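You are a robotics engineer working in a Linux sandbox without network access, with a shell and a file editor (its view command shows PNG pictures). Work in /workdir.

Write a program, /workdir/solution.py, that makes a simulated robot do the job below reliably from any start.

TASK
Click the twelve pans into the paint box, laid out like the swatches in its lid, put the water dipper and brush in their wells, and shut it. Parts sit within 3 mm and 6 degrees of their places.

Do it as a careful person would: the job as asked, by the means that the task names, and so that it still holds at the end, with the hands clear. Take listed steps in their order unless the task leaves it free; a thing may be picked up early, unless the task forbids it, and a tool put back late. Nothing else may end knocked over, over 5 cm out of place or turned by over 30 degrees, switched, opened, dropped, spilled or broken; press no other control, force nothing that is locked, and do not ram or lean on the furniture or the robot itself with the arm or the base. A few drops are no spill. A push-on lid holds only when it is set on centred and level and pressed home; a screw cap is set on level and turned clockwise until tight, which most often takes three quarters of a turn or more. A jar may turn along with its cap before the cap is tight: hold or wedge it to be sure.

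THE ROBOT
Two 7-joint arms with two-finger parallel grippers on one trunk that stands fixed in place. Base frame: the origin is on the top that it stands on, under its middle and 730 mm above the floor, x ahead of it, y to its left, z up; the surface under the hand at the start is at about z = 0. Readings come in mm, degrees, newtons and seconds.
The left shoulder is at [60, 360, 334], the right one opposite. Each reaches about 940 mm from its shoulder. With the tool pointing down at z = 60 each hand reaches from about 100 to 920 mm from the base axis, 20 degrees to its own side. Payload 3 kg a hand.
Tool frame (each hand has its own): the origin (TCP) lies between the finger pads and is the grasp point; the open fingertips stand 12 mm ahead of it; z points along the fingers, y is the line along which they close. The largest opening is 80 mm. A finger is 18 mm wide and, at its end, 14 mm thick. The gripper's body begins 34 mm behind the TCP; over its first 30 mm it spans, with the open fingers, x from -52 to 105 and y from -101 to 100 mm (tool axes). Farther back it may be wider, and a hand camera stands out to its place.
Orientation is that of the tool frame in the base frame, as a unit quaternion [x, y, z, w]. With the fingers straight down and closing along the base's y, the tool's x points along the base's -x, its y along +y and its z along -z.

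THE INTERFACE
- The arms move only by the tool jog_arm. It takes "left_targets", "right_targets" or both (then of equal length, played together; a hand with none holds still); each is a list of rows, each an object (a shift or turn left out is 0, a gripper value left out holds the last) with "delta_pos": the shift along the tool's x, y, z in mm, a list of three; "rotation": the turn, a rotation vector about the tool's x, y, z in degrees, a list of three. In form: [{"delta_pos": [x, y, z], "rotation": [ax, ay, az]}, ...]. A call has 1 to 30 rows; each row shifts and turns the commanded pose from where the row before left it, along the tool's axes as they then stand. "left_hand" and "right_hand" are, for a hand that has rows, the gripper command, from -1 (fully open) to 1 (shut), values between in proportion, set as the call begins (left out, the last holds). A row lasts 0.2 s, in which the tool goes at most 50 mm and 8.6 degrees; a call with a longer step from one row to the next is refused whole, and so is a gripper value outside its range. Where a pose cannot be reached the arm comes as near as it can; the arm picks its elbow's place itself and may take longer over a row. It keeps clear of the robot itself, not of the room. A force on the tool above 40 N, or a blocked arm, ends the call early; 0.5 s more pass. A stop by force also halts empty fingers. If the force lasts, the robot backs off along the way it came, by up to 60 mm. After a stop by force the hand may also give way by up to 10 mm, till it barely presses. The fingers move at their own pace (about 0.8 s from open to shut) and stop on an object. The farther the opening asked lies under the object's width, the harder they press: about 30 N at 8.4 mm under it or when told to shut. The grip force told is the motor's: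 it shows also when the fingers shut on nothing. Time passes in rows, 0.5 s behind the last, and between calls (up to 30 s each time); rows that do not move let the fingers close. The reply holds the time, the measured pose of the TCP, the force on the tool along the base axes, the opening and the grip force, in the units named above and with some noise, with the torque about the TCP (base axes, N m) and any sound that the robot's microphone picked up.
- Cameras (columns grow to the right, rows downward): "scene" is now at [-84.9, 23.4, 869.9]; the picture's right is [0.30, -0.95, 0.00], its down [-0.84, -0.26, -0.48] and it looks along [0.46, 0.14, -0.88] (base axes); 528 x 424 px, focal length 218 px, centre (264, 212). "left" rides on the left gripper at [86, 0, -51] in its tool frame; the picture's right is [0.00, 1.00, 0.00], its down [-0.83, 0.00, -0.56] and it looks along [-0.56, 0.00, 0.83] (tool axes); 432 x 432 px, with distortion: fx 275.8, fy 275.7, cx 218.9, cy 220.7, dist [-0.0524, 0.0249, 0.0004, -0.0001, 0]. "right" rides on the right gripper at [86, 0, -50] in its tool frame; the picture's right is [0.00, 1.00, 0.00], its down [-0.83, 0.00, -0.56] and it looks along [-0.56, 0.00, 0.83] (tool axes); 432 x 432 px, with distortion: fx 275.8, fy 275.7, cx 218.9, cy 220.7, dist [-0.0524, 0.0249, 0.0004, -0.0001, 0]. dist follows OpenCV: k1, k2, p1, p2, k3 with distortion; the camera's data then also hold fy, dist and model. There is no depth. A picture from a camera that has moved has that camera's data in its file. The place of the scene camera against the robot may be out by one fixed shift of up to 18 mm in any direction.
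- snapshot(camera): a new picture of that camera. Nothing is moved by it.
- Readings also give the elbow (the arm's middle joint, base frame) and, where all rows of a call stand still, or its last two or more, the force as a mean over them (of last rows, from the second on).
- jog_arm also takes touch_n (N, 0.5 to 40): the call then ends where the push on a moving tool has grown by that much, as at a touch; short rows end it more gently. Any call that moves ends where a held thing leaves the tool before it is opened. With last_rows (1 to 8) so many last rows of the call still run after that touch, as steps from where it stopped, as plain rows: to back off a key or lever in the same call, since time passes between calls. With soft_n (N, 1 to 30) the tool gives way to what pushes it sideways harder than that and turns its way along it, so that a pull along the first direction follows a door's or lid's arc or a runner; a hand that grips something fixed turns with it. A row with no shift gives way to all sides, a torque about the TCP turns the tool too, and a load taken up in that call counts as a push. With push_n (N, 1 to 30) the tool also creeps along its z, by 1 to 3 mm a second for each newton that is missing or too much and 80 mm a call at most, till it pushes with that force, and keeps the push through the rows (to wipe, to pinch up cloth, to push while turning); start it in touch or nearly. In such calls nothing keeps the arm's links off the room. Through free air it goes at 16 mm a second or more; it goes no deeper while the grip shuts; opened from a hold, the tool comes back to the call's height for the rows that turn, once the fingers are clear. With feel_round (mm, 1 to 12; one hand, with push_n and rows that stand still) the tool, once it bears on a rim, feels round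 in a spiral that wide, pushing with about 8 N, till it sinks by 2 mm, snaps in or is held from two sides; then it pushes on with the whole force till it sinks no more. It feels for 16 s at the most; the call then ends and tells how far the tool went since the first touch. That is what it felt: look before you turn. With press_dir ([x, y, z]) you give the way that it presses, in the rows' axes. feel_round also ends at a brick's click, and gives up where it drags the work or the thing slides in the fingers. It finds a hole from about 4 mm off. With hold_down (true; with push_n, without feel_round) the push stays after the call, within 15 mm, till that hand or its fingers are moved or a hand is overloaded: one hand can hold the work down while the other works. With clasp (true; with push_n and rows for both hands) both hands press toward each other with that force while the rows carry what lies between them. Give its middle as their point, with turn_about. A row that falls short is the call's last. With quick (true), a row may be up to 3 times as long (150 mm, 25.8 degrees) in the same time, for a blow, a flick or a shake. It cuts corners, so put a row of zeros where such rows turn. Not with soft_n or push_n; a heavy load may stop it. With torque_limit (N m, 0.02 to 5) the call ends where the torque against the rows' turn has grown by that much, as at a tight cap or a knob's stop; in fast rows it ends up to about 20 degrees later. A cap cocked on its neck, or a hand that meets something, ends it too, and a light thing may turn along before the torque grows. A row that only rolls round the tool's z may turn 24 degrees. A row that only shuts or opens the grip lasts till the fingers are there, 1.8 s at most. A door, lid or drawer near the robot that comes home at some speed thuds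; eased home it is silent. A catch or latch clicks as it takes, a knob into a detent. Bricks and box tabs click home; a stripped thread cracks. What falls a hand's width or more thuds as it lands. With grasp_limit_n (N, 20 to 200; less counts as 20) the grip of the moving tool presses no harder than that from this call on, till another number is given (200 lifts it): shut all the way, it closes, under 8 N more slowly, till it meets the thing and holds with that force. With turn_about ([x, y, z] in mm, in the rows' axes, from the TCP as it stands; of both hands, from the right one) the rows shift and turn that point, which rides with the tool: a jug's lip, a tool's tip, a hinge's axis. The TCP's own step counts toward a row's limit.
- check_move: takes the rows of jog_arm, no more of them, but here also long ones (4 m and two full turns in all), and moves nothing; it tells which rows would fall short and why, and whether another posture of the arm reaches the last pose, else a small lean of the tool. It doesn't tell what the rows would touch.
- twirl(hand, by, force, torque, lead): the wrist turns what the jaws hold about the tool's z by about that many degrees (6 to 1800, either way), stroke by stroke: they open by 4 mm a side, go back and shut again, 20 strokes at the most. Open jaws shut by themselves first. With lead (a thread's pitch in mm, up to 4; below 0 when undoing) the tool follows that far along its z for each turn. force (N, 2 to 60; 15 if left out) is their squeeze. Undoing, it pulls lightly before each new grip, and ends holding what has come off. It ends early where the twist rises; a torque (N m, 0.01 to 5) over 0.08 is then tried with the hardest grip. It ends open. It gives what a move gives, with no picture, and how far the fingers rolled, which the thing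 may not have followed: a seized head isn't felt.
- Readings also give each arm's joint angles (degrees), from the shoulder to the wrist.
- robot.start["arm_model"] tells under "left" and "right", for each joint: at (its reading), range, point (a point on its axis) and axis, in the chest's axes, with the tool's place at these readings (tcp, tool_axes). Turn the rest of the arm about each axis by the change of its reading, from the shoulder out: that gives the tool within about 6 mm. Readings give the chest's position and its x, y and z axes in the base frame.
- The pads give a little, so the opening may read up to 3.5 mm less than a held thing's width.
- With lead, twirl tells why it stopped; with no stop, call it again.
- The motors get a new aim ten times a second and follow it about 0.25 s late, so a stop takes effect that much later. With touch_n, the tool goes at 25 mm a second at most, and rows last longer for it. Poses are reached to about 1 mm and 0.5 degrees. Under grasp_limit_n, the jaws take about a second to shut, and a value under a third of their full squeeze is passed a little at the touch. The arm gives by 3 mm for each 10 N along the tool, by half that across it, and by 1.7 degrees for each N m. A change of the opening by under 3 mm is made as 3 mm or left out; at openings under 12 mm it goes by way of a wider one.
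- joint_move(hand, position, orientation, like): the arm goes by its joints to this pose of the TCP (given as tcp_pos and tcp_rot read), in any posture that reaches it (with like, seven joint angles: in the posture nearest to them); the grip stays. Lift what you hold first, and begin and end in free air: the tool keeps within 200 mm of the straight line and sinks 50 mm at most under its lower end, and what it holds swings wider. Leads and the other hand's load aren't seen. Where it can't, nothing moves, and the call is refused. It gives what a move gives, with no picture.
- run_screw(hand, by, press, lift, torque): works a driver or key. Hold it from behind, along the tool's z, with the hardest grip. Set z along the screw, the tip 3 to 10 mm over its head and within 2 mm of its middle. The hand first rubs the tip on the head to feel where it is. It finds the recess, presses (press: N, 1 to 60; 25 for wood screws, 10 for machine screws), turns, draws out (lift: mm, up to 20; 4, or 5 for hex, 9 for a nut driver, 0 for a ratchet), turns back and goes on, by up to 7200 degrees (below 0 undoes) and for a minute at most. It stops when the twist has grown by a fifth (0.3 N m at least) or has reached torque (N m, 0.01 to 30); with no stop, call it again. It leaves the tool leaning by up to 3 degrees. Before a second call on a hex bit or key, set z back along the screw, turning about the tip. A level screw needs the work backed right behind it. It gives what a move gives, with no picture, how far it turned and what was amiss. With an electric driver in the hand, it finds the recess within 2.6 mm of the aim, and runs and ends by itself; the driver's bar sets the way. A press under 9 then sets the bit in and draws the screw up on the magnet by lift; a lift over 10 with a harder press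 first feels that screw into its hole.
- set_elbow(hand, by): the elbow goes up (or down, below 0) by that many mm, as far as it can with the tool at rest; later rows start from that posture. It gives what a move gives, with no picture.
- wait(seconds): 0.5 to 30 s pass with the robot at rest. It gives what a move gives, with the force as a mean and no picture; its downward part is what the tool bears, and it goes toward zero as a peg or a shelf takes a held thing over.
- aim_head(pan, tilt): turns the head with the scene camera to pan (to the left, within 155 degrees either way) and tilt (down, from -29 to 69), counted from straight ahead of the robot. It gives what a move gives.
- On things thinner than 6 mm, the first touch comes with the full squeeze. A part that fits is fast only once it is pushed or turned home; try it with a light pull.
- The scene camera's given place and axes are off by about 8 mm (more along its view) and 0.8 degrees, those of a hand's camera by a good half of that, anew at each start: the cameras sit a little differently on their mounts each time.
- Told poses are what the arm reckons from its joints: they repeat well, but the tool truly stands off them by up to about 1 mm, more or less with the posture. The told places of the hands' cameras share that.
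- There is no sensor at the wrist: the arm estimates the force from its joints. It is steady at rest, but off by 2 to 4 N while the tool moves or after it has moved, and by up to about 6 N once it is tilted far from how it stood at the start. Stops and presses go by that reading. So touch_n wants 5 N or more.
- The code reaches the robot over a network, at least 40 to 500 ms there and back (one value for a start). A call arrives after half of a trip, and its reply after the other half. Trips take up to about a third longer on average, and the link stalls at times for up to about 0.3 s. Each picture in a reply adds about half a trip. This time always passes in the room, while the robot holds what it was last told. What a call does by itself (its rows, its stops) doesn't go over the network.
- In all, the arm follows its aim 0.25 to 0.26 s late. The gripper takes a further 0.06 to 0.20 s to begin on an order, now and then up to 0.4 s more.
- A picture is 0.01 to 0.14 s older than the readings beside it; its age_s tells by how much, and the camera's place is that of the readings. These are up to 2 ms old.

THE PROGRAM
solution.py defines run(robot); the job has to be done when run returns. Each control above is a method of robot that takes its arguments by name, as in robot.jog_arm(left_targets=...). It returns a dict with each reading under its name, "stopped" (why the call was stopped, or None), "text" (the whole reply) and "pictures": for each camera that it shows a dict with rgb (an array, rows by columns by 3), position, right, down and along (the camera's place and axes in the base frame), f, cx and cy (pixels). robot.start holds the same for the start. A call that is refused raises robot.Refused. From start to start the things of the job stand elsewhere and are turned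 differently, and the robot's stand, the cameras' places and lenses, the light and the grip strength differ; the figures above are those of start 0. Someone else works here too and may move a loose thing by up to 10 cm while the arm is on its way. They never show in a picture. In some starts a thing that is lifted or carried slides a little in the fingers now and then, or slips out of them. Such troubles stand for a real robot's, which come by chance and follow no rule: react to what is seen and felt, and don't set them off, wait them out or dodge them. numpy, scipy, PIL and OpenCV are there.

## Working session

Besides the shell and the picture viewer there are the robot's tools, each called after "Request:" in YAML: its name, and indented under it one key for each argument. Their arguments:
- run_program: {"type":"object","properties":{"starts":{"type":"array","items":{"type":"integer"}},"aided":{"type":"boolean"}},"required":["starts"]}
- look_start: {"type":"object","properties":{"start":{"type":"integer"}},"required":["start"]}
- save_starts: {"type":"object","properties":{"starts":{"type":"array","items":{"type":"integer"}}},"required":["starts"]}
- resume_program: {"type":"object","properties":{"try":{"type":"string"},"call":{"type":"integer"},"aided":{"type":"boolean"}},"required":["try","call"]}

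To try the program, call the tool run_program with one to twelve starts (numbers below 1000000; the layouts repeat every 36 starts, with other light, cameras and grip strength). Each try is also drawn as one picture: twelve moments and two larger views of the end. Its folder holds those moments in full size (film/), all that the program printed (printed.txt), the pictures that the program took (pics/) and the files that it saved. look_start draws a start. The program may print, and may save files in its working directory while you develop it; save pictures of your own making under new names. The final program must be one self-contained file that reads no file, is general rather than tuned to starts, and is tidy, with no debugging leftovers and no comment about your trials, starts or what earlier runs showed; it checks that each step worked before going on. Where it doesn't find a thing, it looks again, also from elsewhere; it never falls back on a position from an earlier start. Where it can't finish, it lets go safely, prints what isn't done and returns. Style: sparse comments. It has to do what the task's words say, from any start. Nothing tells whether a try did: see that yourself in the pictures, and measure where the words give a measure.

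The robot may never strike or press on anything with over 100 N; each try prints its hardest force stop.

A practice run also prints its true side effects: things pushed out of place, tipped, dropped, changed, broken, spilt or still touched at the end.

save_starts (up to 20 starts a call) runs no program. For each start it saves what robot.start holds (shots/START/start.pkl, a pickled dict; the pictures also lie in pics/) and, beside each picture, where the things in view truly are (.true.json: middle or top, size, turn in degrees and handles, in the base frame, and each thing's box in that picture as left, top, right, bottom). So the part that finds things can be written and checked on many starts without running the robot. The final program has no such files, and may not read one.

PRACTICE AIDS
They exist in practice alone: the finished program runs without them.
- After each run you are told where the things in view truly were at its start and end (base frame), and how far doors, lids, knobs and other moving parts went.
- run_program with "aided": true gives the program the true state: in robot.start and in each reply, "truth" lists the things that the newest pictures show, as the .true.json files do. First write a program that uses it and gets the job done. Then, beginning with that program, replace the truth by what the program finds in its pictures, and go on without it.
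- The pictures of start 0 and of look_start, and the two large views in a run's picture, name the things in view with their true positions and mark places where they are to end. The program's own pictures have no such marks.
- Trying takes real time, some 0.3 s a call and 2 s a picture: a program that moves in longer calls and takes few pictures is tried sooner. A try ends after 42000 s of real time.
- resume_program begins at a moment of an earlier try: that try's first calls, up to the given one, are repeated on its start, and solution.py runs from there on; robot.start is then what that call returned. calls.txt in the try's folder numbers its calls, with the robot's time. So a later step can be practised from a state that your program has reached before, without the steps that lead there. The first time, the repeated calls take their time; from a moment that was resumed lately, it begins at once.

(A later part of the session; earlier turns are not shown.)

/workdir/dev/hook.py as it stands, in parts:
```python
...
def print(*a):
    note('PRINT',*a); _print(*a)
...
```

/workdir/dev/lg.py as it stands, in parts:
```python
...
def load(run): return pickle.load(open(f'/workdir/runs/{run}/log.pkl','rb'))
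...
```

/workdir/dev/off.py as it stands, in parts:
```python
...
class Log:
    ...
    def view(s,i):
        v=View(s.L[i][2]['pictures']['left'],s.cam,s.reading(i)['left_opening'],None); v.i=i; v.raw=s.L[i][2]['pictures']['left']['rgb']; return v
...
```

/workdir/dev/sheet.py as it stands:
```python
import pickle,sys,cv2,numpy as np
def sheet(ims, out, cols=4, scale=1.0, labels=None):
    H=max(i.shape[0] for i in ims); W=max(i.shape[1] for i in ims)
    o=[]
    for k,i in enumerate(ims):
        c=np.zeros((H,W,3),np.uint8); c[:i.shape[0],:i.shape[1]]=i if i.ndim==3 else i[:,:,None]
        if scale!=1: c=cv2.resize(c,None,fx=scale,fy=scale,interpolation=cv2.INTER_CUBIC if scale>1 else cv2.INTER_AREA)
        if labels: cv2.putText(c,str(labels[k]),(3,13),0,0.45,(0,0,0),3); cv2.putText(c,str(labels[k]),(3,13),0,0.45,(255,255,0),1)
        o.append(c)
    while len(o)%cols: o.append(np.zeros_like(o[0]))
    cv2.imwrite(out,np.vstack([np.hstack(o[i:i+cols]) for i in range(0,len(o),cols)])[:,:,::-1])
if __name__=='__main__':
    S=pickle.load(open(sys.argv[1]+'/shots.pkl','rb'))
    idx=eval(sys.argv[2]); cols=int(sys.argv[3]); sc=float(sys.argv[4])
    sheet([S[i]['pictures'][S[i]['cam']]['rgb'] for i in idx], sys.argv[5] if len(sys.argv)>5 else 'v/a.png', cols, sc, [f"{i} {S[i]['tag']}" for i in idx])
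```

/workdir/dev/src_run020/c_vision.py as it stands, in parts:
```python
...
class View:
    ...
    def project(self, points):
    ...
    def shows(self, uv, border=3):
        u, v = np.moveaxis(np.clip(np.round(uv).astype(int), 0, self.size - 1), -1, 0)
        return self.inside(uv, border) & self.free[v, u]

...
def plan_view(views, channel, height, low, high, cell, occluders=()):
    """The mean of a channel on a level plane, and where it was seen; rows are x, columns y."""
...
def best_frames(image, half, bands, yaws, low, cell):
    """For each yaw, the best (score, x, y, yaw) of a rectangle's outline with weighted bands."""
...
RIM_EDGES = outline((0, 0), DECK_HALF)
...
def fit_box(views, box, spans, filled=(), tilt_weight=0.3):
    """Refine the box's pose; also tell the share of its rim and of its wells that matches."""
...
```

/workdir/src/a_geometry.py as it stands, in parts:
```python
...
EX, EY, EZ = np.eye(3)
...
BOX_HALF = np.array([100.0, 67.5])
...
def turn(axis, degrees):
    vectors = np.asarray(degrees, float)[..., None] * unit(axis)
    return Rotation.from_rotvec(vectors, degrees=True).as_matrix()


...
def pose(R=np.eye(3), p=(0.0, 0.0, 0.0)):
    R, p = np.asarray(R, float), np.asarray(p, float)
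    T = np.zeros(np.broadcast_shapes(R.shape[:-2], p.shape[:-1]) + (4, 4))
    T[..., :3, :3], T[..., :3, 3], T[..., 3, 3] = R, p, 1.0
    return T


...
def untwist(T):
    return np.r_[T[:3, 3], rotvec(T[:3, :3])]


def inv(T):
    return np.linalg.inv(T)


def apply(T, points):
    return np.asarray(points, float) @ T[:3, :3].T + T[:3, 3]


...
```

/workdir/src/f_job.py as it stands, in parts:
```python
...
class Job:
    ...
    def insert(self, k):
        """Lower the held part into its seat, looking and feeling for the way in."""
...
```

Request:
run_program:
  starts: [98,128,100,101,102,103,104,105,106,107,108,109]

```text
start 98: the program ran to its end; ended at 888 s after 723 calls; force stops 0; side effects: none; picture: runs/025_start98/film.png
truly, at the start (base frame, mm): paint box middle [550.0, 150.0, 15.0], turned -180.0 degrees; water dipper middle [323.0, 16.0, 17.0], turned 93.0 degrees; watercolor brush middle [846.0, 25.0, 14.0], turned -35.0 degrees; yellow paint pan middle [387.0, 110.0, 15.0], turned -174.0 degrees; orange paint pan middle [300.0, 298.0, 7.0], turned -175.0 degrees; red paint pan middle [184.0, 176.0, 15.0], turned 5.0 degrees; pink paint pan middle [581.0, 272.0, 7.0], turned 36.0 degrees; purple paint pan middle [235.0, 317.0, 7.0], turned 123.0 degrees; blue paint pan middle [755.0, 194.0, 15.0], turned -81.0 degrees; teal paint pan middle [327.0, 151.0, 15.0], turned -47.0 degrees; green paint pan middle [687.0, 215.0, 15.0], turned 7.0 degrees; beige paint pan middle [818.0, 131.0, 15.0], turned -122.0 degrees; brown paint pan middle [662.0, 356.0, 7.0], turned -119.0 degrees; gray paint pan middle [919.0, 177.0, 15.0], turned 140.0 degrees; black paint pan middle [499.0, 313.0, 7.0], turned 60.0 degrees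; paint box lid middle [550.0, 15.0, 46.0], turned to 150.0 degrees (shut 0.0, open 150.0)
truly, at the end (base frame, mm): paint box middle [551.0, 150.0, 15.0], turned -180.0 degrees; water dipper middle [478.0, 128.0, 26.0], turned -31.0 degrees; watercolor brush middle [550.0, 199.0, 23.0], turned 180.0 degrees; yellow paint pan middle [629.0, 106.0, 24.0], turned -180.0 degrees; orange paint pan middle [605.0, 106.0, 24.0], turned -180.0 degrees; red paint pan middle [582.0, 106.0, 24.0], turned 0.0 degrees; pink paint pan middle [558.0, 106.0, 24.0], turned 0.0 degrees; purple paint pan middle [535.0, 106.0, 24.0], turned 180.0 degrees; blue paint pan middle [511.0, 106.0, 24.0], turned -180.0 degrees; teal paint pan middle [629.0, 156.0, 24.0], turned 0.0 degrees; green paint pan middle [605.0, 156.0, 24.0], turned 0.0 degrees; beige paint pan middle [582.0, 156.0, 24.0], turned -180.0 degrees; brown paint pan middle [558.0, 156.0, 24.0], turned -180.0 degrees; gray paint pan middle [535.0, 156.0, 24.0], turned 0.0 degrees; black paint pan middle [511.0, 156.0, 24.0], turned 0.0 degrees; paint box lid middle [551.0, 151.0, 35.0], turned to -0.0 degrees (shut 0.0, open 150.0)
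truly, parts that move: paint box lid turns from 0 (shut) to 150 (open) degrees: 150 at the start, -0 to 150 on the way, -0 at the end
Trying again: the part slipped out of the fingers.
The paint box is filled and shut.
cpu 53 s, wall 845 s, 724 calls, 89 pictures

start 128: the program ran to its end; ended at 1119 s after 773 calls; force stops 0; side effects: none; picture: runs/025_start128/film.png
truly, at the start (base frame, mm): paint box middle [550.0, 100.0, 15.0], turned -180.0 degrees; water dipper middle [263.0, -3.0, 17.0], turned -62.0 degrees; watercolor brush middle [879.0, -12.0, 14.0], turned -42.0 degrees; yellow paint pan middle [390.0, 146.0, 15.0], turned 162.0 degrees; orange paint pan middle [308.0, 257.0, 7.0], turned 31.0 degrees; red paint pan middle [236.0, 144.0, 15.0], turned 52.0 degrees; pink paint pan middle [615.0, 273.0, 7.0], turned 87.0 degrees; purple paint pan middle [226.0, 96.0, 15.0], turned -172.0 degrees; blue paint pan middle [548.0, 246.0, 7.0], turned 48.0 degrees; teal paint pan middle [289.0, 52.0, 15.0], turned 75.0 degrees; green paint pan middle [688.0, 261.0, 7.0], turned -25.0 degrees; beige paint pan middle [915.0, 145.0, 15.0], turned 18.0 degrees; brown paint pan middle [610.0, 202.0, 7.0], turned 124.0 degrees; gray paint pan middle [865.0, 90.0, 15.0], turned -9.0 degrees; black paint pan middle [423.0, 83.0, 15.0], turned 11.0 degrees; paint box lid middle [550.0, -35.0, 46.0], turned to 150.0 degrees (shut 0.0, open 150.0)
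truly, at the end (base frame, mm): paint box middle [551.0, 100.0, 15.0], turned 180.0 degrees; water dipper middle [479.0, 77.0, 26.0], turned 72.0 degrees; watercolor brush middle [551.0, 148.0, 23.0], turned -180.0 degrees; yellow paint pan middle [629.0, 55.0, 24.0], turned -180.0 degrees; orange paint pan middle [606.0, 56.0, 24.0], turned 0.0 degrees; red paint pan middle [582.0, 56.0, 24.0], turned 180.0 degrees; pink paint pan middle [559.0, 56.0, 24.0], turned 0.0 degrees; purple paint pan middle [535.0, 56.0, 24.0], turned -180.0 degrees; blue paint pan middle [512.0, 56.0, 24.0], turned 0.0 degrees; teal paint pan middle [629.0, 105.0, 24.0], turned 180.0 degrees; green paint pan middle [606.0, 106.0, 24.0], turned 0.0 degrees; beige paint pan middle [582.0, 106.0, 24.0], turned 180.0 degrees; brown paint pan middle [559.0, 106.0, 24.0], turned 180.0 degrees; gray paint pan middle [535.0, 106.0, 24.0], turned 180.0 degrees; black paint pan middle [512.0, 106.0, 24.0], turned 0.0 degrees; paint box lid middle [551.0, 100.0, 35.0], turned to -0.0 degrees (shut 0.0, open 150.0)
truly, parts that move: paint box lid turns from 0 (shut) to 150 (open) degrees: 150 at the start, -0 to 150 on the way, -0 at the end
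Trying again: the part slipped out of the fingers.
The paint box is filled and shut.
cpu 74 s, wall 996 s, 774 calls, 100 pictures

start 100: the program ran to its end; ended at 821 s after 690 calls; force stops 0; side effects: none; picture: runs/025_start100/film.png
truly, at the start (base frame, mm): paint box middle [550.0, 100.0, 15.0], turned -180.0 degrees; water dipper middle [251.0, -40.0, 17.0], turned -147.0 degrees; watercolor brush middle [799.0, -85.0, 14.0], turned -89.0 degrees; yellow paint pan middle [468.0, 219.0, 7.0], turned 110.0 degrees; orange paint pan middle [182.0, 169.0, 15.0], turned -47.0 degrees; red paint pan middle [279.0, 242.0, 7.0], turned -170.0 degrees; pink paint pan middle [681.0, 119.0, 15.0], turned -71.0 degrees; purple paint pan middle [335.0, 69.0, 15.0], turned 75.0 degrees; blue paint pan middle [553.0, 257.0, 7.0], turned -75.0 degrees; teal paint pan middle [299.0, 187.0, 10.0], turned 105.0 degrees; green paint pan middle [655.0, 223.0, 7.0], turned -160.0 degrees; beige paint pan middle [849.0, 197.0, 10.0], turned -158.0 degrees; brown paint pan middle [741.0, 253.0, 7.0], turned 146.0 degrees; gray paint pan middle [712.0, 53.0, 15.0], turned 43.0 degrees; black paint pan middle [397.0, 112.0, 15.0], turned -1.0 degrees; paint box lid middle [550.0, -35.0, 46.0], turned to 150.0 degrees (shut 0.0, open 150.0)
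truly, at the end (base frame, mm): paint box middle [551.0, 100.0, 15.0], turned -180.0 degrees; water dipper middle [477.0, 78.0, 26.0], turned 122.0 degrees; watercolor brush middle [551.0, 149.0, 23.0], turned -180.0 degrees; yellow paint pan middle [629.0, 56.0, 24.0], turned -180.0 degrees; orange paint pan middle [605.0, 56.0, 24.0], turned 0.0 degrees; red paint pan middle [582.0, 56.0, 24.0], turned -180.0 degrees; pink paint pan middle [558.0, 56.0, 24.0], turned -180.0 degrees; purple paint pan middle [535.0, 56.0, 24.0], turned 0.0 degrees; blue paint pan middle [511.0, 56.0, 24.0], turned -180.0 degrees; teal paint pan middle [629.0, 106.0, 24.0], turned 180.0 degrees; green paint pan middle [605.0, 106.0, 24.0], turned -180.0 degrees; beige paint pan middle [582.0, 106.0, 24.0], turned 0.0 degrees; brown paint pan middle [558.0, 106.0, 24.0], turned 180.0 degrees; gray paint pan middle [535.0, 106.0, 24.0], turned 0.0 degrees; black paint pan middle [511.0, 106.0, 24.0], turned 0.0 degrees; paint box lid middle [551.0, 101.0, 35.0], turned to -0.0 degrees (shut 0.0, open 150.0)
truly, parts that move: paint box lid turns from 0 (shut) to 150 (open) degrees: 150 at the start, -0 to 150 on the way, -0 at the end
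The paint box is filled and shut.
cpu 52 s, wall 798 s, 691 calls, 81 pictures

start 101: the program ran to its end; ended at 959 s after 677 calls; force stops 0; side effects: none; picture: runs/025_start101/film.png
truly, at the start (base frame, mm): paint box middle [450.0, 100.0, 15.0], turned -180.0 degrees; water dipper middle [187.0, -87.0, 17.0], turned 157.0 degrees; watercolor brush middle [667.0, -79.0, 14.0], turned 152.0 degrees; yellow paint pan middle [420.0, 209.0, 7.0], turned -173.0 degrees; orange paint pan middle [233.0, 296.0, 7.0], turned 57.0 degrees; red paint pan middle [108.0, 63.0, 15.0], turned -98.0 degrees; pink paint pan middle [552.0, 304.0, 7.0], turned 45.0 degrees; purple paint pan middle [167.0, 124.0, 15.0], turned 69.0 degrees; blue paint pan middle [656.0, 181.0, 12.0], turned -115.0 degrees; teal paint pan middle [97.0, 147.0, 15.0], turned 30.0 degrees; green paint pan middle [695.0, 110.0, 15.0], turned -134.0 degrees; beige paint pan middle [761.0, 223.0, 7.0], turned -85.0 degrees; brown paint pan middle [583.0, 215.0, 7.0], turned 100.0 degrees; gray paint pan middle [748.0, 58.0, 15.0], turned 134.0 degrees; black paint pan middle [372.0, 279.0, 7.0], turned 112.0 degrees; paint box lid middle [450.0, -35.0, 46.0], turned to 150.0 degrees (shut 0.0, open 150.0)
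truly, at the end (base frame, mm): paint box middle [451.0, 100.0, 15.0], turned -180.0 degrees; water dipper middle [377.0, 78.0, 26.0], turned 36.0 degrees; watercolor brush middle [450.0, 149.0, 23.0], turned -180.0 degrees; yellow paint pan middle [529.0, 56.0, 24.0], turned 180.0 degrees; orange paint pan middle [505.0, 56.0, 24.0], turned 0.0 degrees; red paint pan middle [482.0, 56.0, 24.0], turned 0.0 degrees; pink paint pan middle [458.0, 56.0, 24.0], turned 0.0 degrees; purple paint pan middle [435.0, 56.0, 24.0], turned 180.0 degrees; blue paint pan middle [411.0, 56.0, 24.0], turned -179.0 degrees; teal paint pan middle [529.0, 106.0, 24.0], turned -180.0 degrees; green paint pan middle [505.0, 106.0, 24.0], turned -180.0 degrees; beige paint pan middle [482.0, 106.0, 24.0], turned -180.0 degrees; brown paint pan middle [458.0, 106.0, 24.0], turned -180.0 degrees; gray paint pan middle [435.0, 106.0, 24.0], turned -180.0 degrees; black paint pan middle [411.0, 106.0, 24.0], turned 0.0 degrees; paint box lid middle [451.0, 101.0, 35.0], turned to -0.0 degrees (shut 0.0, open 150.0)
truly, parts that move: paint box lid turns from 0 (shut) to 150 (open) degrees: 150 at the start, -0 to 150 on the way, -0 at the end
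The paint box is filled and shut.
cpu 51 s, wall 872 s, 678 calls, 82 pictures

start 102: the program ran to its end; ended at 1046 s after 724 calls; force stops 0; side effects: none; picture: runs/025_start102/film.png
truly, at the start (base frame, mm): paint box middle [529.0, 149.0, 15.0], turned -168.0 degrees; water dipper middle [280.0, 30.0, 17.0], turned 46.0 degrees; watercolor brush middle [810.0, 0.0, 14.0], turned -176.0 degrees; yellow paint pan middle [455.0, 301.0, 7.0], turned 35.0 degrees; orange paint pan middle [330.0, 366.0, 7.0], turned -164.0 degrees; red paint pan middle [272.0, 142.0, 15.0], turned -150.0 degrees; pink paint pan middle [680.0, 142.0, 15.0], turned 176.0 degrees; purple paint pan middle [246.0, 205.0, 15.0], turned 25.0 degrees; blue paint pan middle [783.0, 136.0, 15.0], turned 150.0 degrees; teal paint pan middle [200.0, 144.0, 15.0], turned -100.0 degrees; green paint pan middle [749.0, 378.0, 7.0], turned 100.0 degrees; beige paint pan middle [834.0, 373.0, 7.0], turned -112.0 degrees; brown paint pan middle [652.0, 357.0, 7.0], turned 127.0 degrees; gray paint pan middle [898.0, 164.0, 15.0], turned -154.0 degrees; black paint pan middle [504.0, 271.0, 7.0], turned -97.0 degrees; paint box lid middle [558.0, 17.0, 46.0], turned to 150.0 degrees (shut 0.0, open 150.0)
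truly, at the end (base frame, mm): paint box middle [530.0, 149.0, 15.0], turned -168.0 degrees; water dipper middle [463.0, 112.0, 26.0], turned -30.0 degrees; watercolor brush middle [519.0, 197.0, 23.0], turned -167.0 degrees; yellow paint pan middle [616.0, 123.0, 24.0], turned 12.0 degrees; orange paint pan middle [593.0, 118.0, 24.0], turned -167.0 degrees; red paint pan middle [570.0, 113.0, 24.0], turned -168.0 degrees; pink paint pan middle [547.0, 108.0, 24.0], turned -168.0 degrees; purple paint pan middle [524.0, 102.0, 24.0], turned 12.0 degrees; blue paint pan middle [501.0, 97.0, 24.0], turned 13.0 degrees; teal paint pan middle [605.0, 172.0, 24.0], turned 12.0 degrees; green paint pan middle [582.0, 166.0, 24.0], turned 13.0 degrees; beige paint pan middle [559.0, 161.0, 24.0], turned -167.0 degrees; brown paint pan middle [536.0, 156.0, 24.0], turned -167.0 degrees; gray paint pan middle [513.0, 151.0, 24.0], turned -167.0 degrees; black paint pan middle [490.0, 146.0, 24.0], turned -167.0 degrees; paint box lid middle [530.0, 150.0, 35.0], turned to -0.0 degrees (shut 0.0, open 150.0)
truly, parts that move: paint box lid turns from 0 (shut) to 150 (open) degrees: 150 at the start, -0 to 150 on the way, -0 at the end
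The paint box is filled and shut.
cpu 50 s, wall 934 s, 725 calls, 86 pictures

start 103: the program ran to its end; ended at 1004 s after 786 calls; force stops 0; side effects: none; picture: runs/025_start103/film.png
truly, at the start (base frame, mm): paint box middle [550.0, 100.0, 15.0], turned -180.0 degrees; water dipper middle [264.0, -8.0, 17.0], turned -84.0 degrees; watercolor brush middle [794.0, -79.0, 14.0], turned 119.0 degrees; yellow paint pan middle [404.0, 159.0, 15.0], turned 146.0 degrees; orange paint pan middle [237.0, 293.0, 7.0], turned -163.0 degrees; red paint pan middle [270.0, 141.0, 15.0], turned -22.0 degrees; pink paint pan middle [750.0, 145.0, 15.0], turned 46.0 degrees; purple paint pan middle [275.0, 56.0, 15.0], turned 2.0 degrees; blue paint pan middle [688.0, 158.0, 15.0], turned 165.0 degrees; teal paint pan middle [292.0, 272.0, 7.0], turned 144.0 degrees; green paint pan middle [798.0, 214.0, 7.0], turned 131.0 degrees; beige paint pan middle [900.0, 170.0, 15.0], turned 8.0 degrees; brown paint pan middle [713.0, 91.0, 15.0], turned 170.0 degrees; gray paint pan middle [861.0, 112.0, 15.0], turned 39.0 degrees; black paint pan middle [163.0, 69.0, 12.0], turned -141.0 degrees; paint box lid middle [550.0, -35.0, 46.0], turned to 150.0 degrees (shut 0.0, open 150.0)
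truly, at the end (base frame, mm): paint box middle [551.0, 99.0, 15.0], turned 180.0 degrees; water dipper middle [478.0, 78.0, 26.0], turned -173.0 degrees; watercolor brush middle [552.0, 148.0, 23.0], turned 180.0 degrees; yellow paint pan middle [629.0, 55.0, 24.0], turned -180.0 degrees; orange paint pan middle [605.0, 55.0, 24.0], turned -179.0 degrees; red paint pan middle [582.0, 55.0, 24.0], turned 0.0 degrees; pink paint pan middle [558.0, 55.0, 24.0], turned 0.0 degrees; purple paint pan middle [535.0, 55.0, 24.0], turned 0.0 degrees; blue paint pan middle [511.0, 55.0, 24.0], turned -180.0 degrees; teal paint pan middle [629.0, 105.0, 24.0], turned 180.0 degrees; green paint pan middle [605.0, 105.0, 24.0], turned 179.0 degrees; beige paint pan middle [582.0, 105.0, 24.0], turned -179.0 degrees; brown paint pan middle [558.0, 105.0, 24.0], turned -180.0 degrees; gray paint pan middle [535.0, 105.0, 24.0], turned 0.0 degrees; black paint pan middle [511.0, 105.0, 24.0], turned -180.0 degrees; paint box lid middle [551.0, 100.0, 35.0], turned to -0.0 degrees (shut 0.0, open 150.0)
truly, parts that move: paint box lid turns from 0 (shut) to 150 (open) degrees: 150 at the start, -0 to 150 on the way, -0 at the end
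The paint box is filled and shut.
cpu 122 s, wall 962 s, 787 calls, 109 pictures

start 104: the program ran to its end; ended at 206 s after 157 calls; force stops 0; side effects: none; picture: runs/025_start104/film.png
truly, at the start (base frame, mm): paint box middle [556.0, 66.0, 15.0], turned 148.0 degrees; water dipper middle [265.0, -58.0, 17.0], turned -170.0 degrees; watercolor brush middle [782.0, -45.0, 14.0], turned -127.0 degrees; yellow paint pan middle [406.0, 236.0, 7.0], turned 0.0 degrees; orange paint pan middle [245.0, 339.0, 7.0], turned 60.0 degrees; red paint pan middle [276.0, 240.0, 7.0], turned -70.0 degrees; pink paint pan middle [704.0, 93.0, 15.0], turned 16.0 degrees; purple paint pan middle [325.0, 78.0, 15.0], turned 164.0 degrees; blue paint pan middle [683.0, 339.0, 7.0], turned 106.0 degrees; teal paint pan middle [232.0, 73.0, 15.0], turned -122.0 degrees; green paint pan middle [678.0, 258.0, 7.0], turned -29.0 degrees; beige paint pan middle [836.0, 133.0, 15.0], turned 78.0 degrees; brown paint pan middle [616.0, 226.0, 7.0], turned -106.0 degrees; gray paint pan middle [881.0, 173.0, 15.0], turned 163.0 degrees; black paint pan middle [392.0, 169.0, 15.0], turned 108.0 degrees; paint box leaflet middle [583.0, -308.0, 133.0], turned -174.0 degrees
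truly, at the end (base frame, mm): paint box middle [556.0, 66.0, 15.0], turned 148.0 degrees; water dipper middle [265.0, -58.0, 17.0], turned -170.0 degrees; watercolor brush middle [782.0, -45.0, 14.0], turned -127.0 degrees; yellow paint pan middle [406.0, 236.0, 7.0], turned 0.0 degrees; orange paint pan middle [245.0, 339.0, 7.0], turned 60.0 degrees; red paint pan middle [276.0, 240.0, 7.0], turned -70.0 degrees; pink paint pan middle [704.0, 93.0, 15.0], turned 16.0 degrees; purple paint pan middle [325.0, 78.0, 15.0], turned 164.0 degrees; teal paint pan middle [232.0, 73.0, 15.0], turned -122.0 degrees; beige paint pan middle [836.0, 133.0, 15.0], turned 78.0 degrees; brown paint pan middle [616.0, 226.0, 7.0], turned -106.0 degrees; gray paint pan middle [881.0, 173.0, 15.0], turned 163.0 degrees; black paint pan middle [392.0, 169.0, 15.0], turned 108.0 degrees; paint box lid middle [484.0, -48.0, 46.0], turned to 150.0 degrees (shut 0.0, open 150.0); green project board middle [550.0, 10.0, 4.0], turned -180.0 degrees; paint box leaflet middle [583.0, -308.0, 133.0], turned -174.0 degrees
truly, parts that move: paint box lid turns from 0 (shut) to 150 (open) degrees: 150 at the start, 150 to 150 on the way, 150 at the end
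Stopped: the open paint box with its swatches was not found.
Not done: 12 pan not in place, 1 dipper not in place, 1 brush not in place, lid not shut.
cpu 8 s, wall 157 s, 158 calls, 48 pictures

start 105: the program ran to its end; ended at 1390 s after 900 calls; force stops 0; side effects: none; picture: runs/025_start105/film.png
truly, at the start (base frame, mm): paint box middle [439.0, 187.0, 14.0], turned -167.0 degrees; water dipper middle [171.0, -6.0, 17.0], turned -114.0 degrees; watercolor brush middle [662.0, -53.0, 14.0], turned 135.0 degrees; yellow paint pan middle [341.0, 61.0, 15.0], turned 179.0 degrees; orange paint pan middle [210.0, 250.0, 7.0], turned -66.0 degrees; red paint pan middle [141.0, 208.0, 7.0], turned -106.0 degrees; pink paint pan middle [639.0, 94.0, 15.0], turned -94.0 degrees; purple paint pan middle [74.0, 146.0, 15.0], turned 176.0 degrees; blue paint pan middle [606.0, 131.0, 15.0], turned 108.0 degrees; teal paint pan middle [209.0, 168.0, 15.0], turned 127.0 degrees; green paint pan middle [576.0, 224.0, 7.0], turned 177.0 degrees; beige paint pan middle [759.0, 165.0, 15.0], turned -34.0 degrees; brown paint pan middle [551.0, 311.0, 7.0], turned -109.0 degrees; gray paint pan middle [718.0, 331.0, 7.0], turned -49.0 degrees; black paint pan middle [290.0, 78.0, 15.0], turned 173.0 degrees; paint box lid middle [469.0, 56.0, 47.0], turned to 150.0 degrees (shut 0.0, open 150.0)
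truly, at the end (base frame, mm): paint box middle [440.0, 187.0, 13.0], turned -167.0 degrees; water dipper middle [373.0, 150.0, 26.0], turned 139.0 degrees; watercolor brush middle [428.0, 235.0, 17.0], turned -167.0 degrees; yellow paint pan middle [526.0, 162.0, 24.0], turned -166.0 degrees; orange paint pan middle [503.0, 157.0, 24.0], turned 13.0 degrees; red paint pan middle [480.0, 152.0, 24.0], turned 13.0 degrees; pink paint pan middle [457.0, 146.0, 25.0], turned -167.0 degrees; purple paint pan middle [435.0, 141.0, 25.0], turned -167.0 degrees; blue paint pan middle [412.0, 136.0, 26.0], turned 13.0 degrees; teal paint pan middle [515.0, 211.0, 20.0], turned -167.0 degrees; green paint pan middle [492.0, 206.0, 20.0], turned -167.0 degrees; beige paint pan middle [469.0, 200.0, 21.0], turned 13.0 degrees; brown paint pan middle [446.0, 195.0, 21.0], turned -167.0 degrees; gray paint pan middle [423.0, 190.0, 21.0], turned -168.0 degrees; black paint pan middle [400.0, 184.0, 22.0], turned -167.0 degrees; paint box lid middle [440.0, 189.0, 33.0], turned to -0.0 degrees (shut 0.0, open 150.0)
truly, parts that move: paint box lid turns from 0 (shut) to 150 (open) degrees: 150 at the start, -0 to 150 on the way, -0 at the end
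Trying again: no way to take hold of a pan.
Trying again: the pan does not lie as it did.
Trying again: the pan has slid in the fingers.
The paint box is filled and shut.
cpu 257 s, wall 1345 s, 901 calls, 134 pictures

start 106: the program ran to its end; ended at 136 s after 111 calls; force stops 0; side effects: none; picture: runs/025_start106/film.png
truly, at the start (base frame, mm): paint box middle [450.0, 100.0, 15.0], turned 180.0 degrees; water dipper middle [165.0, -9.0, 17.0], turned 100.0 degrees; watercolor brush middle [782.0, -24.0, 14.0], turned 80.0 degrees; yellow paint pan middle [361.0, 247.0, 7.0], turned -90.0 degrees; orange paint pan middle [88.0, 140.0, 15.0], turned -36.0 degrees; red paint pan middle [145.0, 218.0, 7.0], turned 13.0 degrees; pink paint pan middle [623.0, 295.0, 7.0], turned 42.0 degrees; purple paint pan middle [94.0, 77.0, 15.0], turned 36.0 degrees; blue paint pan middle [635.0, 84.0, 15.0], turned -134.0 degrees; teal paint pan middle [207.0, 92.0, 15.0], turned -25.0 degrees; green paint pan middle [666.0, 152.0, 15.0], turned 97.0 degrees; beige paint pan middle [769.0, 189.0, 11.0], turned -162.0 degrees; brown paint pan middle [580.0, 228.0, 7.0], turned 37.0 degrees; gray paint pan middle [803.0, 104.0, 15.0], turned 6.0 degrees; black paint pan middle [307.0, 63.0, 15.0], turned 158.0 degrees; paint box lid middle [450.0, -35.0, 46.0], turned to 150.0 degrees (shut 0.0, open 150.0)
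truly, at the end (base frame, mm): paint box middle [450.0, 100.0, 15.0], turned 180.0 degrees; water dipper middle [165.0, -9.0, 17.0], turned 100.0 degrees; watercolor brush middle [782.0, -24.0, 14.0], turned 80.0 degrees; yellow paint pan middle [361.0, 247.0, 7.0], turned -90.0 degrees; orange paint pan middle [88.0, 140.0, 15.0], turned -36.0 degrees; red paint pan middle [145.0, 218.0, 7.0], turned 13.0 degrees; pink paint pan middle [623.0, 295.0, 7.0], turned 42.0 degrees; purple paint pan middle [94.0, 77.0, 15.0], turned 36.0 degrees; blue paint pan middle [635.0, 84.0, 15.0], turned -134.0 degrees; teal paint pan middle [207.0, 92.0, 15.0], turned -25.0 degrees; green paint pan middle [666.0, 152.0, 15.0], turned 97.0 degrees; beige paint pan middle [769.0, 189.0, 11.0], turned -162.0 degrees; brown paint pan middle [580.0, 228.0, 7.0], turned 37.0 degrees; gray paint pan middle [803.0, 104.0, 15.0], turned 6.0 degrees; black paint pan middle [307.0, 63.0, 15.0], turned 158.0 degrees; paint box lid middle [450.0, -35.0, 46.0], turned to 150.0 degrees (shut 0.0, open 150.0)
truly, parts that move: paint box lid turns from 0 (shut) to 150 (open) degrees: 150 at the start, 150 to 150 on the way, 150 at the end
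Stopped: the open paint box with its swatches was not found.
Not done: 12 pan not in place, 1 dipper not in place, 1 brush not in place, lid not shut.
cpu 6 s, wall 116 s, 112 calls, 36 pictures

start 107: the program ran to its end; ended at 1141 s after 804 calls; force stops 0; side effects: none; picture: runs/025_start107/film.png
truly, at the start (base frame, mm): paint box middle [550.0, 150.0, 15.0], turned -180.0 degrees; water dipper middle [323.0, -12.0, 17.0], turned 96.0 degrees; watercolor brush middle [862.0, -14.0, 14.0], turned -130.0 degrees; yellow paint pan middle [357.0, 120.0, 15.0], turned -151.0 degrees; orange paint pan middle [306.0, 194.0, 15.0], turned 178.0 degrees; red paint pan middle [216.0, 164.0, 15.0], turned -131.0 degrees; pink paint pan middle [752.0, 233.0, 12.0], turned -137.0 degrees; purple paint pan middle [218.0, 256.0, 7.0], turned 108.0 degrees; blue paint pan middle [562.0, 370.0, 7.0], turned -89.0 degrees; teal paint pan middle [268.0, 268.0, 7.0], turned 98.0 degrees; green paint pan middle [762.0, 290.0, 7.0], turned 157.0 degrees; beige paint pan middle [917.0, 153.0, 15.0], turned 74.0 degrees; brown paint pan middle [603.0, 291.0, 7.0], turned 103.0 degrees; gray paint pan middle [889.0, 103.0, 15.0], turned 109.0 degrees; black paint pan middle [419.0, 145.0, 15.0], turned 175.0 degrees; paint box lid middle [550.0, 15.0, 46.0], turned to 150.0 degrees (shut 0.0, open 150.0)
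truly, at the end (base frame, mm): paint box middle [581.0, 166.0, 15.0], turned -177.0 degrees; water dipper middle [509.0, 140.0, 26.0], turned 22.0 degrees; watercolor brush middle [578.0, 215.0, 23.0], turned -177.0 degrees; yellow paint pan middle [661.0, 126.0, 24.0], turned -177.0 degrees; orange paint pan middle [638.0, 125.0, 24.0], turned -177.0 degrees; red paint pan middle [614.0, 123.0, 24.0], turned -177.0 degrees; pink paint pan middle [591.0, 122.0, 24.0], turned 3.0 degrees; purple paint pan middle [567.0, 121.0, 24.0], turned -177.0 degrees; blue paint pan middle [544.0, 120.0, 24.0], turned -177.0 degrees; teal paint pan middle [658.0, 176.0, 24.0], turned -177.0 degrees; green paint pan middle [635.0, 175.0, 24.0], turned -177.0 degrees; beige paint pan middle [612.0, 173.0, 24.0], turned -177.0 degrees; brown paint pan middle [588.0, 172.0, 24.0], turned -177.0 degrees; gray paint pan middle [565.0, 171.0, 24.0], turned -177.0 degrees; black paint pan middle [541.0, 170.0, 24.0], turned -177.0 degrees; paint box lid middle [581.0, 167.0, 35.0], turned to -0.0 degrees (shut 0.0, open 150.0)
truly, parts that move: paint box lid turns from 0 (shut) to 150 (open) degrees: 150 at the start, -0 to 150 on the way, -0 at the end
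Trying again: the fingers missed a brush.
The paint box is filled and shut.
cpu 68 s, wall 1027 s, 805 calls, 99 pictures

start 108: the program ran to its end; ended at 1346 s after 958 calls; force stops 0; side effects: none; picture: runs/025_start108/film.png
truly, at the start (base frame, mm): paint box middle [441.0, 216.0, 12.0], turned 39.0 degrees; water dipper middle [148.0, -27.0, 17.0], turned 91.0 degrees; watercolor brush middle [724.0, -17.0, 14.0], turned 162.0 degrees; yellow paint pan middle [290.0, 146.0, 15.0], turned 162.0 degrees; orange paint pan middle [199.0, 102.0, 15.0], turned 10.0 degrees; red paint pan middle [222.0, 334.0, 7.0], turned -132.0 degrees; pink paint pan middle [603.0, 298.0, 7.0], turned -158.0 degrees; purple paint pan middle [85.0, 193.0, 10.0], turned -91.0 degrees; blue paint pan middle [627.0, 251.0, 7.0], turned 180.0 degrees; teal paint pan middle [113.0, 97.0, 15.0], turned -111.0 degrees; green paint pan middle [615.0, 198.0, 7.0], turned 86.0 degrees; beige paint pan middle [812.0, 299.0, 7.0], turned 156.0 degrees; brown paint pan middle [625.0, 151.0, 15.0], turned -27.0 degrees; gray paint pan middle [725.0, 311.0, 7.0], turned -67.0 degrees; black paint pan middle [476.0, 56.0, 15.0], turned -20.0 degrees; paint box leaflet middle [543.0, -298.0, 133.0], turned 179.0 degrees
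truly, at the end (base frame, mm): paint box middle [527.0, 168.0, 13.0], turned 33.0 degrees; water dipper middle [576.0, 228.0, 20.0], turned -164.0 degrees; watercolor brush middle [555.0, 128.0, 24.0], turned 33.0 degrees; yellow paint pan middle [438.0, 162.0, 22.0], turned 33.0 degrees; orange paint pan middle [457.0, 175.0, 22.0], turned -147.0 degrees; red paint pan middle [477.0, 188.0, 21.0], turned -147.0 degrees; pink paint pan middle [497.0, 201.0, 20.0], turned -147.0 degrees; purple paint pan middle [516.0, 214.0, 19.0], turned 34.0 degrees; blue paint pan middle [536.0, 227.0, 18.0], turned -147.0 degrees; teal paint pan middle [465.0, 121.0, 25.0], turned -146.0 degrees; green paint pan middle [485.0, 133.0, 24.0], turned 33.0 degrees; beige paint pan middle [505.0, 146.0, 23.0], turned 33.0 degrees; brown paint pan middle [524.0, 159.0, 23.0], turned 33.0 degrees; gray paint pan middle [544.0, 172.0, 22.0], turned -147.0 degrees; black paint pan middle [563.0, 185.0, 21.0], turned 33.0 degrees; paint box lid middle [528.0, 168.0, 33.0], turned to -0.0 degrees (shut 0.0, open 150.0)
truly, parts that move: paint box lid turns from 0 (shut) to 150 (open) degrees: 150 at the start, -0 to 150 on the way, -0 at the end
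Trying again: no way to take hold of a pan.
Trying again: no way to take hold of a pan.
Trying again: a pan had to be freed first.
Trying again: a pan had to be freed first.
Trying again: a pan had to be freed first.
Trying again: a pan had to be freed first.
The paint box is filled and shut.
cpu 218 s, wall 1283 s, 959 calls, 134 pictures

start 109: the program ran to its end; ended at 836 s after 705 calls; force stops 0; side effects: none; picture: runs/025_start109/film.png
truly, at the start (base frame, mm): paint box middle [450.0, 100.0, 15.0], turned -180.0 degrees; water dipper middle [214.0, -91.0, 17.0], turned -175.0 degrees; watercolor brush middle [706.0, -66.0, 14.0], turned -63.0 degrees; yellow paint pan middle [270.0, 62.0, 15.0], turned 132.0 degrees; orange paint pan middle [208.0, 65.0, 15.0], turned 60.0 degrees; red paint pan middle [115.0, 235.0, 7.0], turned 46.0 degrees; pink paint pan middle [681.0, 74.0, 15.0], turned 130.0 degrees; purple paint pan middle [64.0, 57.0, 13.0], turned -106.0 degrees; blue paint pan middle [554.0, 249.0, 7.0], turned -30.0 degrees; teal paint pan middle [115.0, 101.0, 15.0], turned -157.0 degrees; green paint pan middle [575.0, 184.0, 12.0], turned -167.0 degrees; beige paint pan middle [761.0, 96.0, 15.0], turned 93.0 degrees; brown paint pan middle [660.0, 226.0, 7.0], turned 162.0 degrees; gray paint pan middle [767.0, 161.0, 15.0], turned -139.0 degrees; black paint pan middle [404.0, 243.0, 7.0], turned 100.0 degrees; paint box lid middle [450.0, -35.0, 46.0], turned to 150.0 degrees (shut 0.0, open 150.0)
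truly, at the end (base frame, mm): paint box middle [451.0, 100.0, 15.0], turned -180.0 degrees; water dipper middle [377.0, 78.0, 26.0], turned 81.0 degrees; watercolor brush middle [450.0, 149.0, 23.0], turned 180.0 degrees; yellow paint pan middle [529.0, 56.0, 24.0], turned 180.0 degrees; orange paint pan middle [505.0, 56.0, 24.0], turned -179.0 degrees; red paint pan middle [482.0, 56.0, 24.0], turned 180.0 degrees; pink paint pan middle [458.0, 56.0, 24.0], turned -180.0 degrees; purple paint pan middle [435.0, 56.0, 24.0], turned 0.0 degrees; blue paint pan middle [411.0, 56.0, 24.0], turned 180.0 degrees; teal paint pan middle [529.0, 106.0, 24.0], turned 180.0 degrees; green paint pan middle [505.0, 106.0, 24.0], turned 180.0 degrees; beige paint pan middle [482.0, 106.0, 24.0], turned 0.0 degrees; brown paint pan middle [458.0, 106.0, 24.0], turned 180.0 degrees; gray paint pan middle [435.0, 106.0, 24.0], turned -180.0 degrees; black paint pan middle [411.0, 106.0, 24.0], turned 0.0 degrees; paint box lid middle [451.0, 101.0, 35.0], turned to -0.0 degrees (shut 0.0, open 150.0)
truly, parts that move: paint box lid turns from 0 (shut) to 150 (open) degrees: 150 at the start, -0 to 150 on the way, -0 at the end
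Trying again: no way to take hold of a pan.
The paint box is filled and shut.
cpu 56 s, wall 797 s, 706 calls, 84 pictures
```

```bash
cd /workdir && cat runs/025_start104/notes.txt; echo; cat runs/025_start106/notes.txt; cat dev/lg.py; for r in runs/025_*; do echo $r $(head -1 $r/notes.txt | awk '{print $NF}') $(grep -h corr $r/notes.txt | sed 's/.*corr \[[^]]*\] //; s/board.*//'); done
```

```text
[26] box [ 488.43  -11.74   21.1    -0.54   -0.16 -114.79] 0.14
[56] box [559.36  51.82  32.16  -0.47   1.1  147.52] 0.96
[103] box [ 489.23   -9.59   20.79    0.02   -0.33 -115.38] 0.12
[133] box [570.5   61.98  33.17  -1.12   0.39 147.62] 0.96
[155] PRINT Stopped: the open paint box with its swatches was not found.
[157] PRINT Not done: 12 pan not in place, 1 dipper not in place, 1 brush not in place, lid not shut.
[157] PRINT cpu 8 s, wall 157 s, 158 calls, 48 pictures

[25] box [419.99  79.25  21.64  -0.22  -0.6  -89.88] 0.23
[55] box [428.78  87.3   16.96  -1.13   1.23 -89.11] 0.31
[79] box [424.94 130.46  22.33  -2.17   0.82  90.22] 0.29
[109] box [483.84  87.64  16.06   0.68   0.31 -90.11] 0.32
[109] PRINT Stopped: the open paint box with its swatches was not found.
[111] PRINT Not done: 12 pan not in place, 1 dipper not in place, 1 brush not in place, lid not shut.
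[111] PRINT cpu 6 s, wall 116 s, 112 calls, 36 pictures
import pickle,sys,numpy as np
sys.path.insert(0,'/workdir/dev')
from sheet import sheet
def load(run): return pickle.load(open(f'/workdir/runs/{run}/log.pkl','rb'))
if __name__=='__main__':
    L=load(sys.argv[1]); snaps=[i for i,l in enumerate(L) if l[0]=='snapshot']
    idx=eval(sys.argv[2]); cols=int(sys.argv[3]); sc=float(sys.argv[4])
    sheet([list(L[i][2]['pictures'].values())[0]['rgb'] for i in idx], sys.argv[5] if len(sys.argv)>5 else 'v/a.png', cols, sc, idx)
runs/025_start100 0.96 [0.95 0.96 0.93 0.95 0.96 0.96]
runs/025_start101 0.95 [0.9 0.86 0.87 0.92 0.96 0.74]
runs/025_start102 0.96 [0.9 0.9 0.88 0.96 0.96 0.79]
runs/025_start103 0.95 [0.81 0.89 0.96 0.61 0.9 0.88]
runs/025_start104 0.14
runs/025_start105 0.94 [0.79 0.73 0.83 0.95 0.96 0.49]
runs/025_start106 0.23
runs/025_start107 0.96 [0.92 0.95 0.92 0.96 0.96 0.76]
runs/025_start108 0.95 [0.95 0.9 0.89 0.96 0.93 0.89]
runs/025_start109 0.95 [0.85 0.83 0.87 0.96 0.96 0.63]
runs/025_start128 0.94 [0.85 0.88 0.87 0.95 0.96 0.71]
runs/025_start98 0.96 [0.94 0.96 0.92 0.96 0.96 0.94]
```

```bash
cd /workdir && python3 - <<'EOF'
import sys; sys.path.insert(0,'dev')
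from lg import *
for r in ('025_start104','025_start106'):
    L=load(r); print([i for i,l in enumerate(L) if l[0]=='snapshot'])
L=load('025_start106'); s=[i for i,l in enumerate(L) if l[0]=='snapshot'][:8]
M=load('025_start104'); t=[i for i,l in enumerate(M) if l[0]=='snapshot'][:8]
sheet([L[i][2]['pictures']['left']['rgb'] for i in s[4:]]+[M[i][2]['pictures']['left']['rgb'] for i in t[4:]],'v/a.png',4,0.9,s[4:]+t[4:])
EOF
```

```text
[5, 8, 11, 14, 17, 20, 23, 26, 29, 32, 35, 38, 41, 44, 47, 50, 53, 56, 59, 62, 65, 68, 73, 78, 82, 85, 88, 91, 94, 97, 100, 103, 106, 109, 112, 115, 118, 121, 124, 127, 130, 133, 136, 139, 142, 145, 150, 155]
[4, 7, 10, 13, 16, 19, 22, 25, 28, 31, 34, 37, 40, 43, 46, 49, 52, 55, 58, 61, 64, 67, 70, 73, 76, 79, 82, 85, 88, 91, 94, 97, 100, 103, 106, 109]
```

View /workdir/v/a.png

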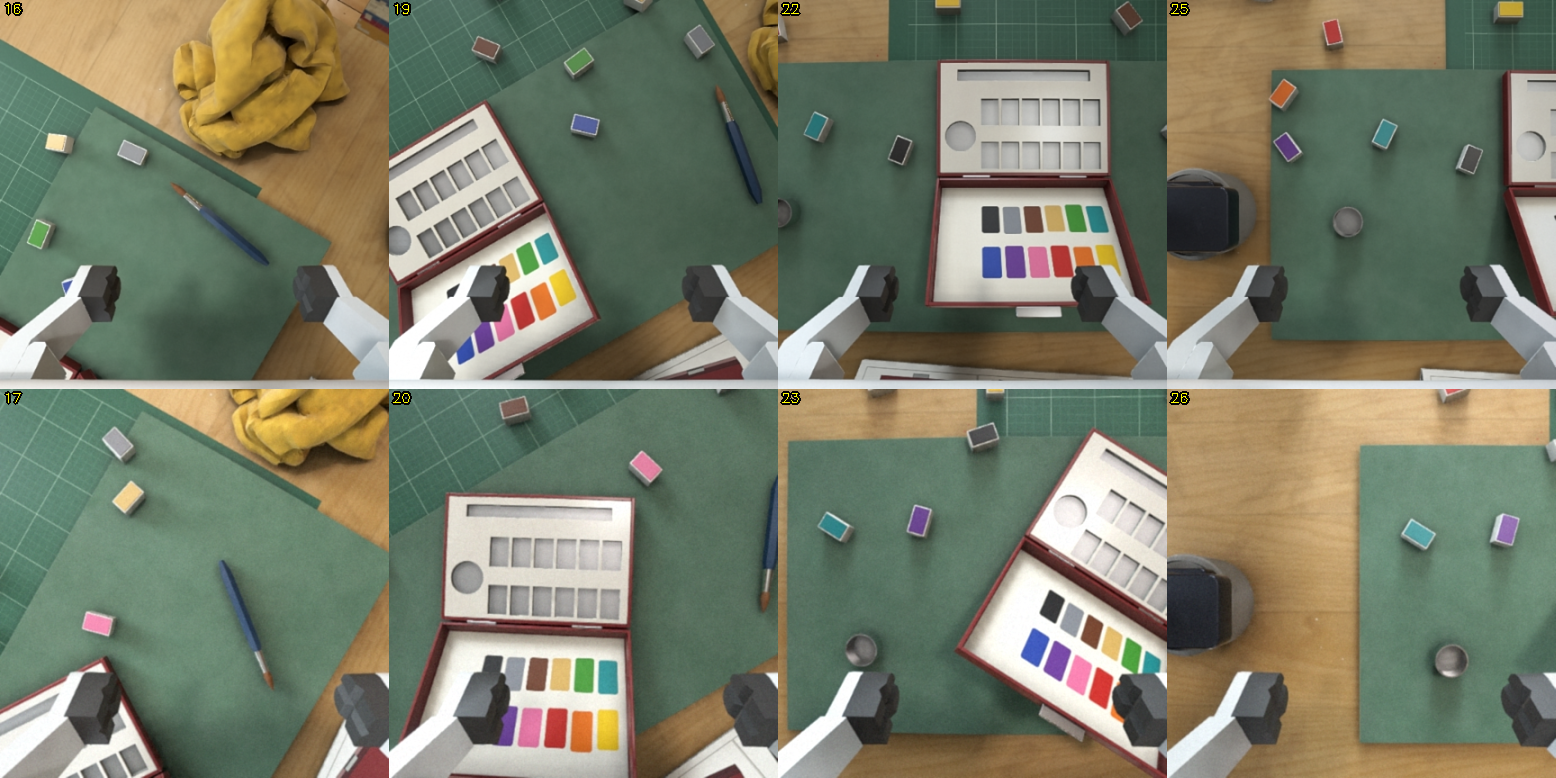

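```bash
cd /workdir && cat > /tmp/f1.py <<'EOF'
import sys; sys.path.insert(0,'/workdir/dev')
from off import *
ims=[]
for r,tr in (('025_start106',(450,100,180)),('025_start104',(556,66,148))):
    g=Log(r); V=[g.view(i) for i in g.snaps[:8]]
    low, cell = (60, -200), 2.0
    image, _ = plan_view(V, lambda view: view.red, 20.0, low, (950, 460), cell)
    bands = ((-5, 1, 1.0), (-14, -6, -1.0), (3, 9, -0.3))
    print(np.array(best_frames(image, BOX_HALF, bands, np.arange(0, 180, 3.0), low, cell)[:10]))
    ims.append(np.dstack([np.clip(image*2.5,0,255).astype(np.uint8)]*3))
    B=pose(turn(EZ,tr[2]),(tr[0],tr[1],22))
    for i in g.snaps[:24]:
        v=g.view(i)
        if v.shows(v.project(apply(B,RIM_EDGES[:,0]))).mean()>0.5:
            b,m=fit_box([v],B,(30,20,12,8,6,3,2,2)); print(i,untwist(b),'%.2f'%m, 'camoff', untwist(inv(v.pose)@B@inv(b)@v.pose))
sheet(ims,'/workdir/v/a.png',2,1.5,['106','104'])
EOF
python3 /tmp/f1.py
```

```text
[[ 30.81 452.   -42.   177.  ]
 [ 27.2  452.   -40.     0.  ]
 [ 21.56 454.   -38.   174.  ]
 [ 15.24 448.   -38.     3.  ]
 [ 14.23 486.   -10.    87.  ]
 [ 13.6  482.   -72.    84.  ]
 [ 13.19 424.    80.    90.  ]
 [ 12.59 454.   -34.   171.  ]
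 [ 10.33 490.   130.    93.  ]
 [  9.35 480.   -72.    81.  ]]
7 [450.2  107.26   8.42   0.14  -0.41 179.93] 0.82 camoff [ -5.66   2.3  -12.75  -0.21  -0.18  -0.06]
19 [ 457.1   100.09    8.17    0.57   -0.96 -179.95] 0.95 camoff [ -3.08   5.51 -11.93   0.35  -0.62   0.05]
22 [455.63 103.48   7.65  -0.59   0.15 179.94] 0.96 camoff [ -3.72   4.04 -14.53   0.1   -0.37  -0.06]
49 [ 453.21   93.78   10.08    0.05   -2.02 -179.92] 0.79 camoff [ 0.07  3.24 -8.61 -0.03 -1.28  0.07]
52 [ 455.22  103.98    8.52   -0.03   -0.64 -179.97] 0.94 camoff [ -5.26   5.98 -13.68   0.41   0.02   0.03]
61 [450.16 107.23   8.39   0.15  -0.38 179.95] 0.84 camoff [ -5.67   2.41 -12.81  -0.2   -0.16  -0.05]
73 [ 457.03  100.36    8.12    0.57   -0.95 -179.94] 0.95 camoff [ -2.86   5.65 -12.02   0.34  -0.62   0.06]
[[  26.67  498.    -52.    147.  ]
 [  21.56  498.    -52.    150.  ]
 [  19.51  498.    -54.    144.  ]
 [  19.36  486.     -6.     60.  ]
 [  18.48  488.     -8.     57.  ]
 [  13.62  646.   -136.     63.  ]
 [  10.98  660.   -180.    153.  ]
 [  10.88  490.     -8.     54.  ]
 [   9.94  498.    -56.    141.  ]
 [   8.58  480.    -96.    156.  ]]
20 [570.48  61.96  33.12  -1.13   0.42 147.6 ] 0.96 camoff [-10.36   3.84  12.     0.1   -0.89  -0.39]
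23 [573.07  72.12  28.95  -1.11  -4.81 147.81] 0.55 camoff [-8.72 -8.41 -1.32 -3.21 -1.78 -0.11]
44 [570.35  62.29  32.35  -1.25   0.54 147.58] 0.89 camoff [-10.54   4.03  11.65   0.16  -1.    -0.41]
50 [559.34  51.81  32.21  -0.47   1.13 147.53] 0.96 camoff [-9.54  2.01 11.75 -0.11 -0.91 -0.47]
59 [542.9   63.46  34.41   1.21   0.4  147.61] 0.96 camoff [-10.05   2.53  12.17  -0.04  -0.95  -0.38]
62 [565.42  56.19  34.34  -0.99   0.99 147.58] 0.93 camoff [-9.67  3.26 12.46  0.02 -1.04 -0.41]
65 [560.38  79.47  34.53  -0.32  -1.01 147.59] 0.96 camoff [-11.21   3.33  12.18   0.05  -0.79  -0.4 ]
68 [552.97  80.98  32.81   0.18  -1.31 147.59] 0.95 camoff [-10.02   3.31  12.63   0.16  -0.99  -0.36]
73 [542.17  63.92  33.83   0.68   0.68 147.09] 0.94 camoff [-9.79  2.74 12.49  0.01 -1.11 -0.33]
78 [570.    61.03  32.89  -1.25   0.47 147.49] 0.96 camoff [-9.9   3.72 12.3   0.1  -1.04 -0.41]
```

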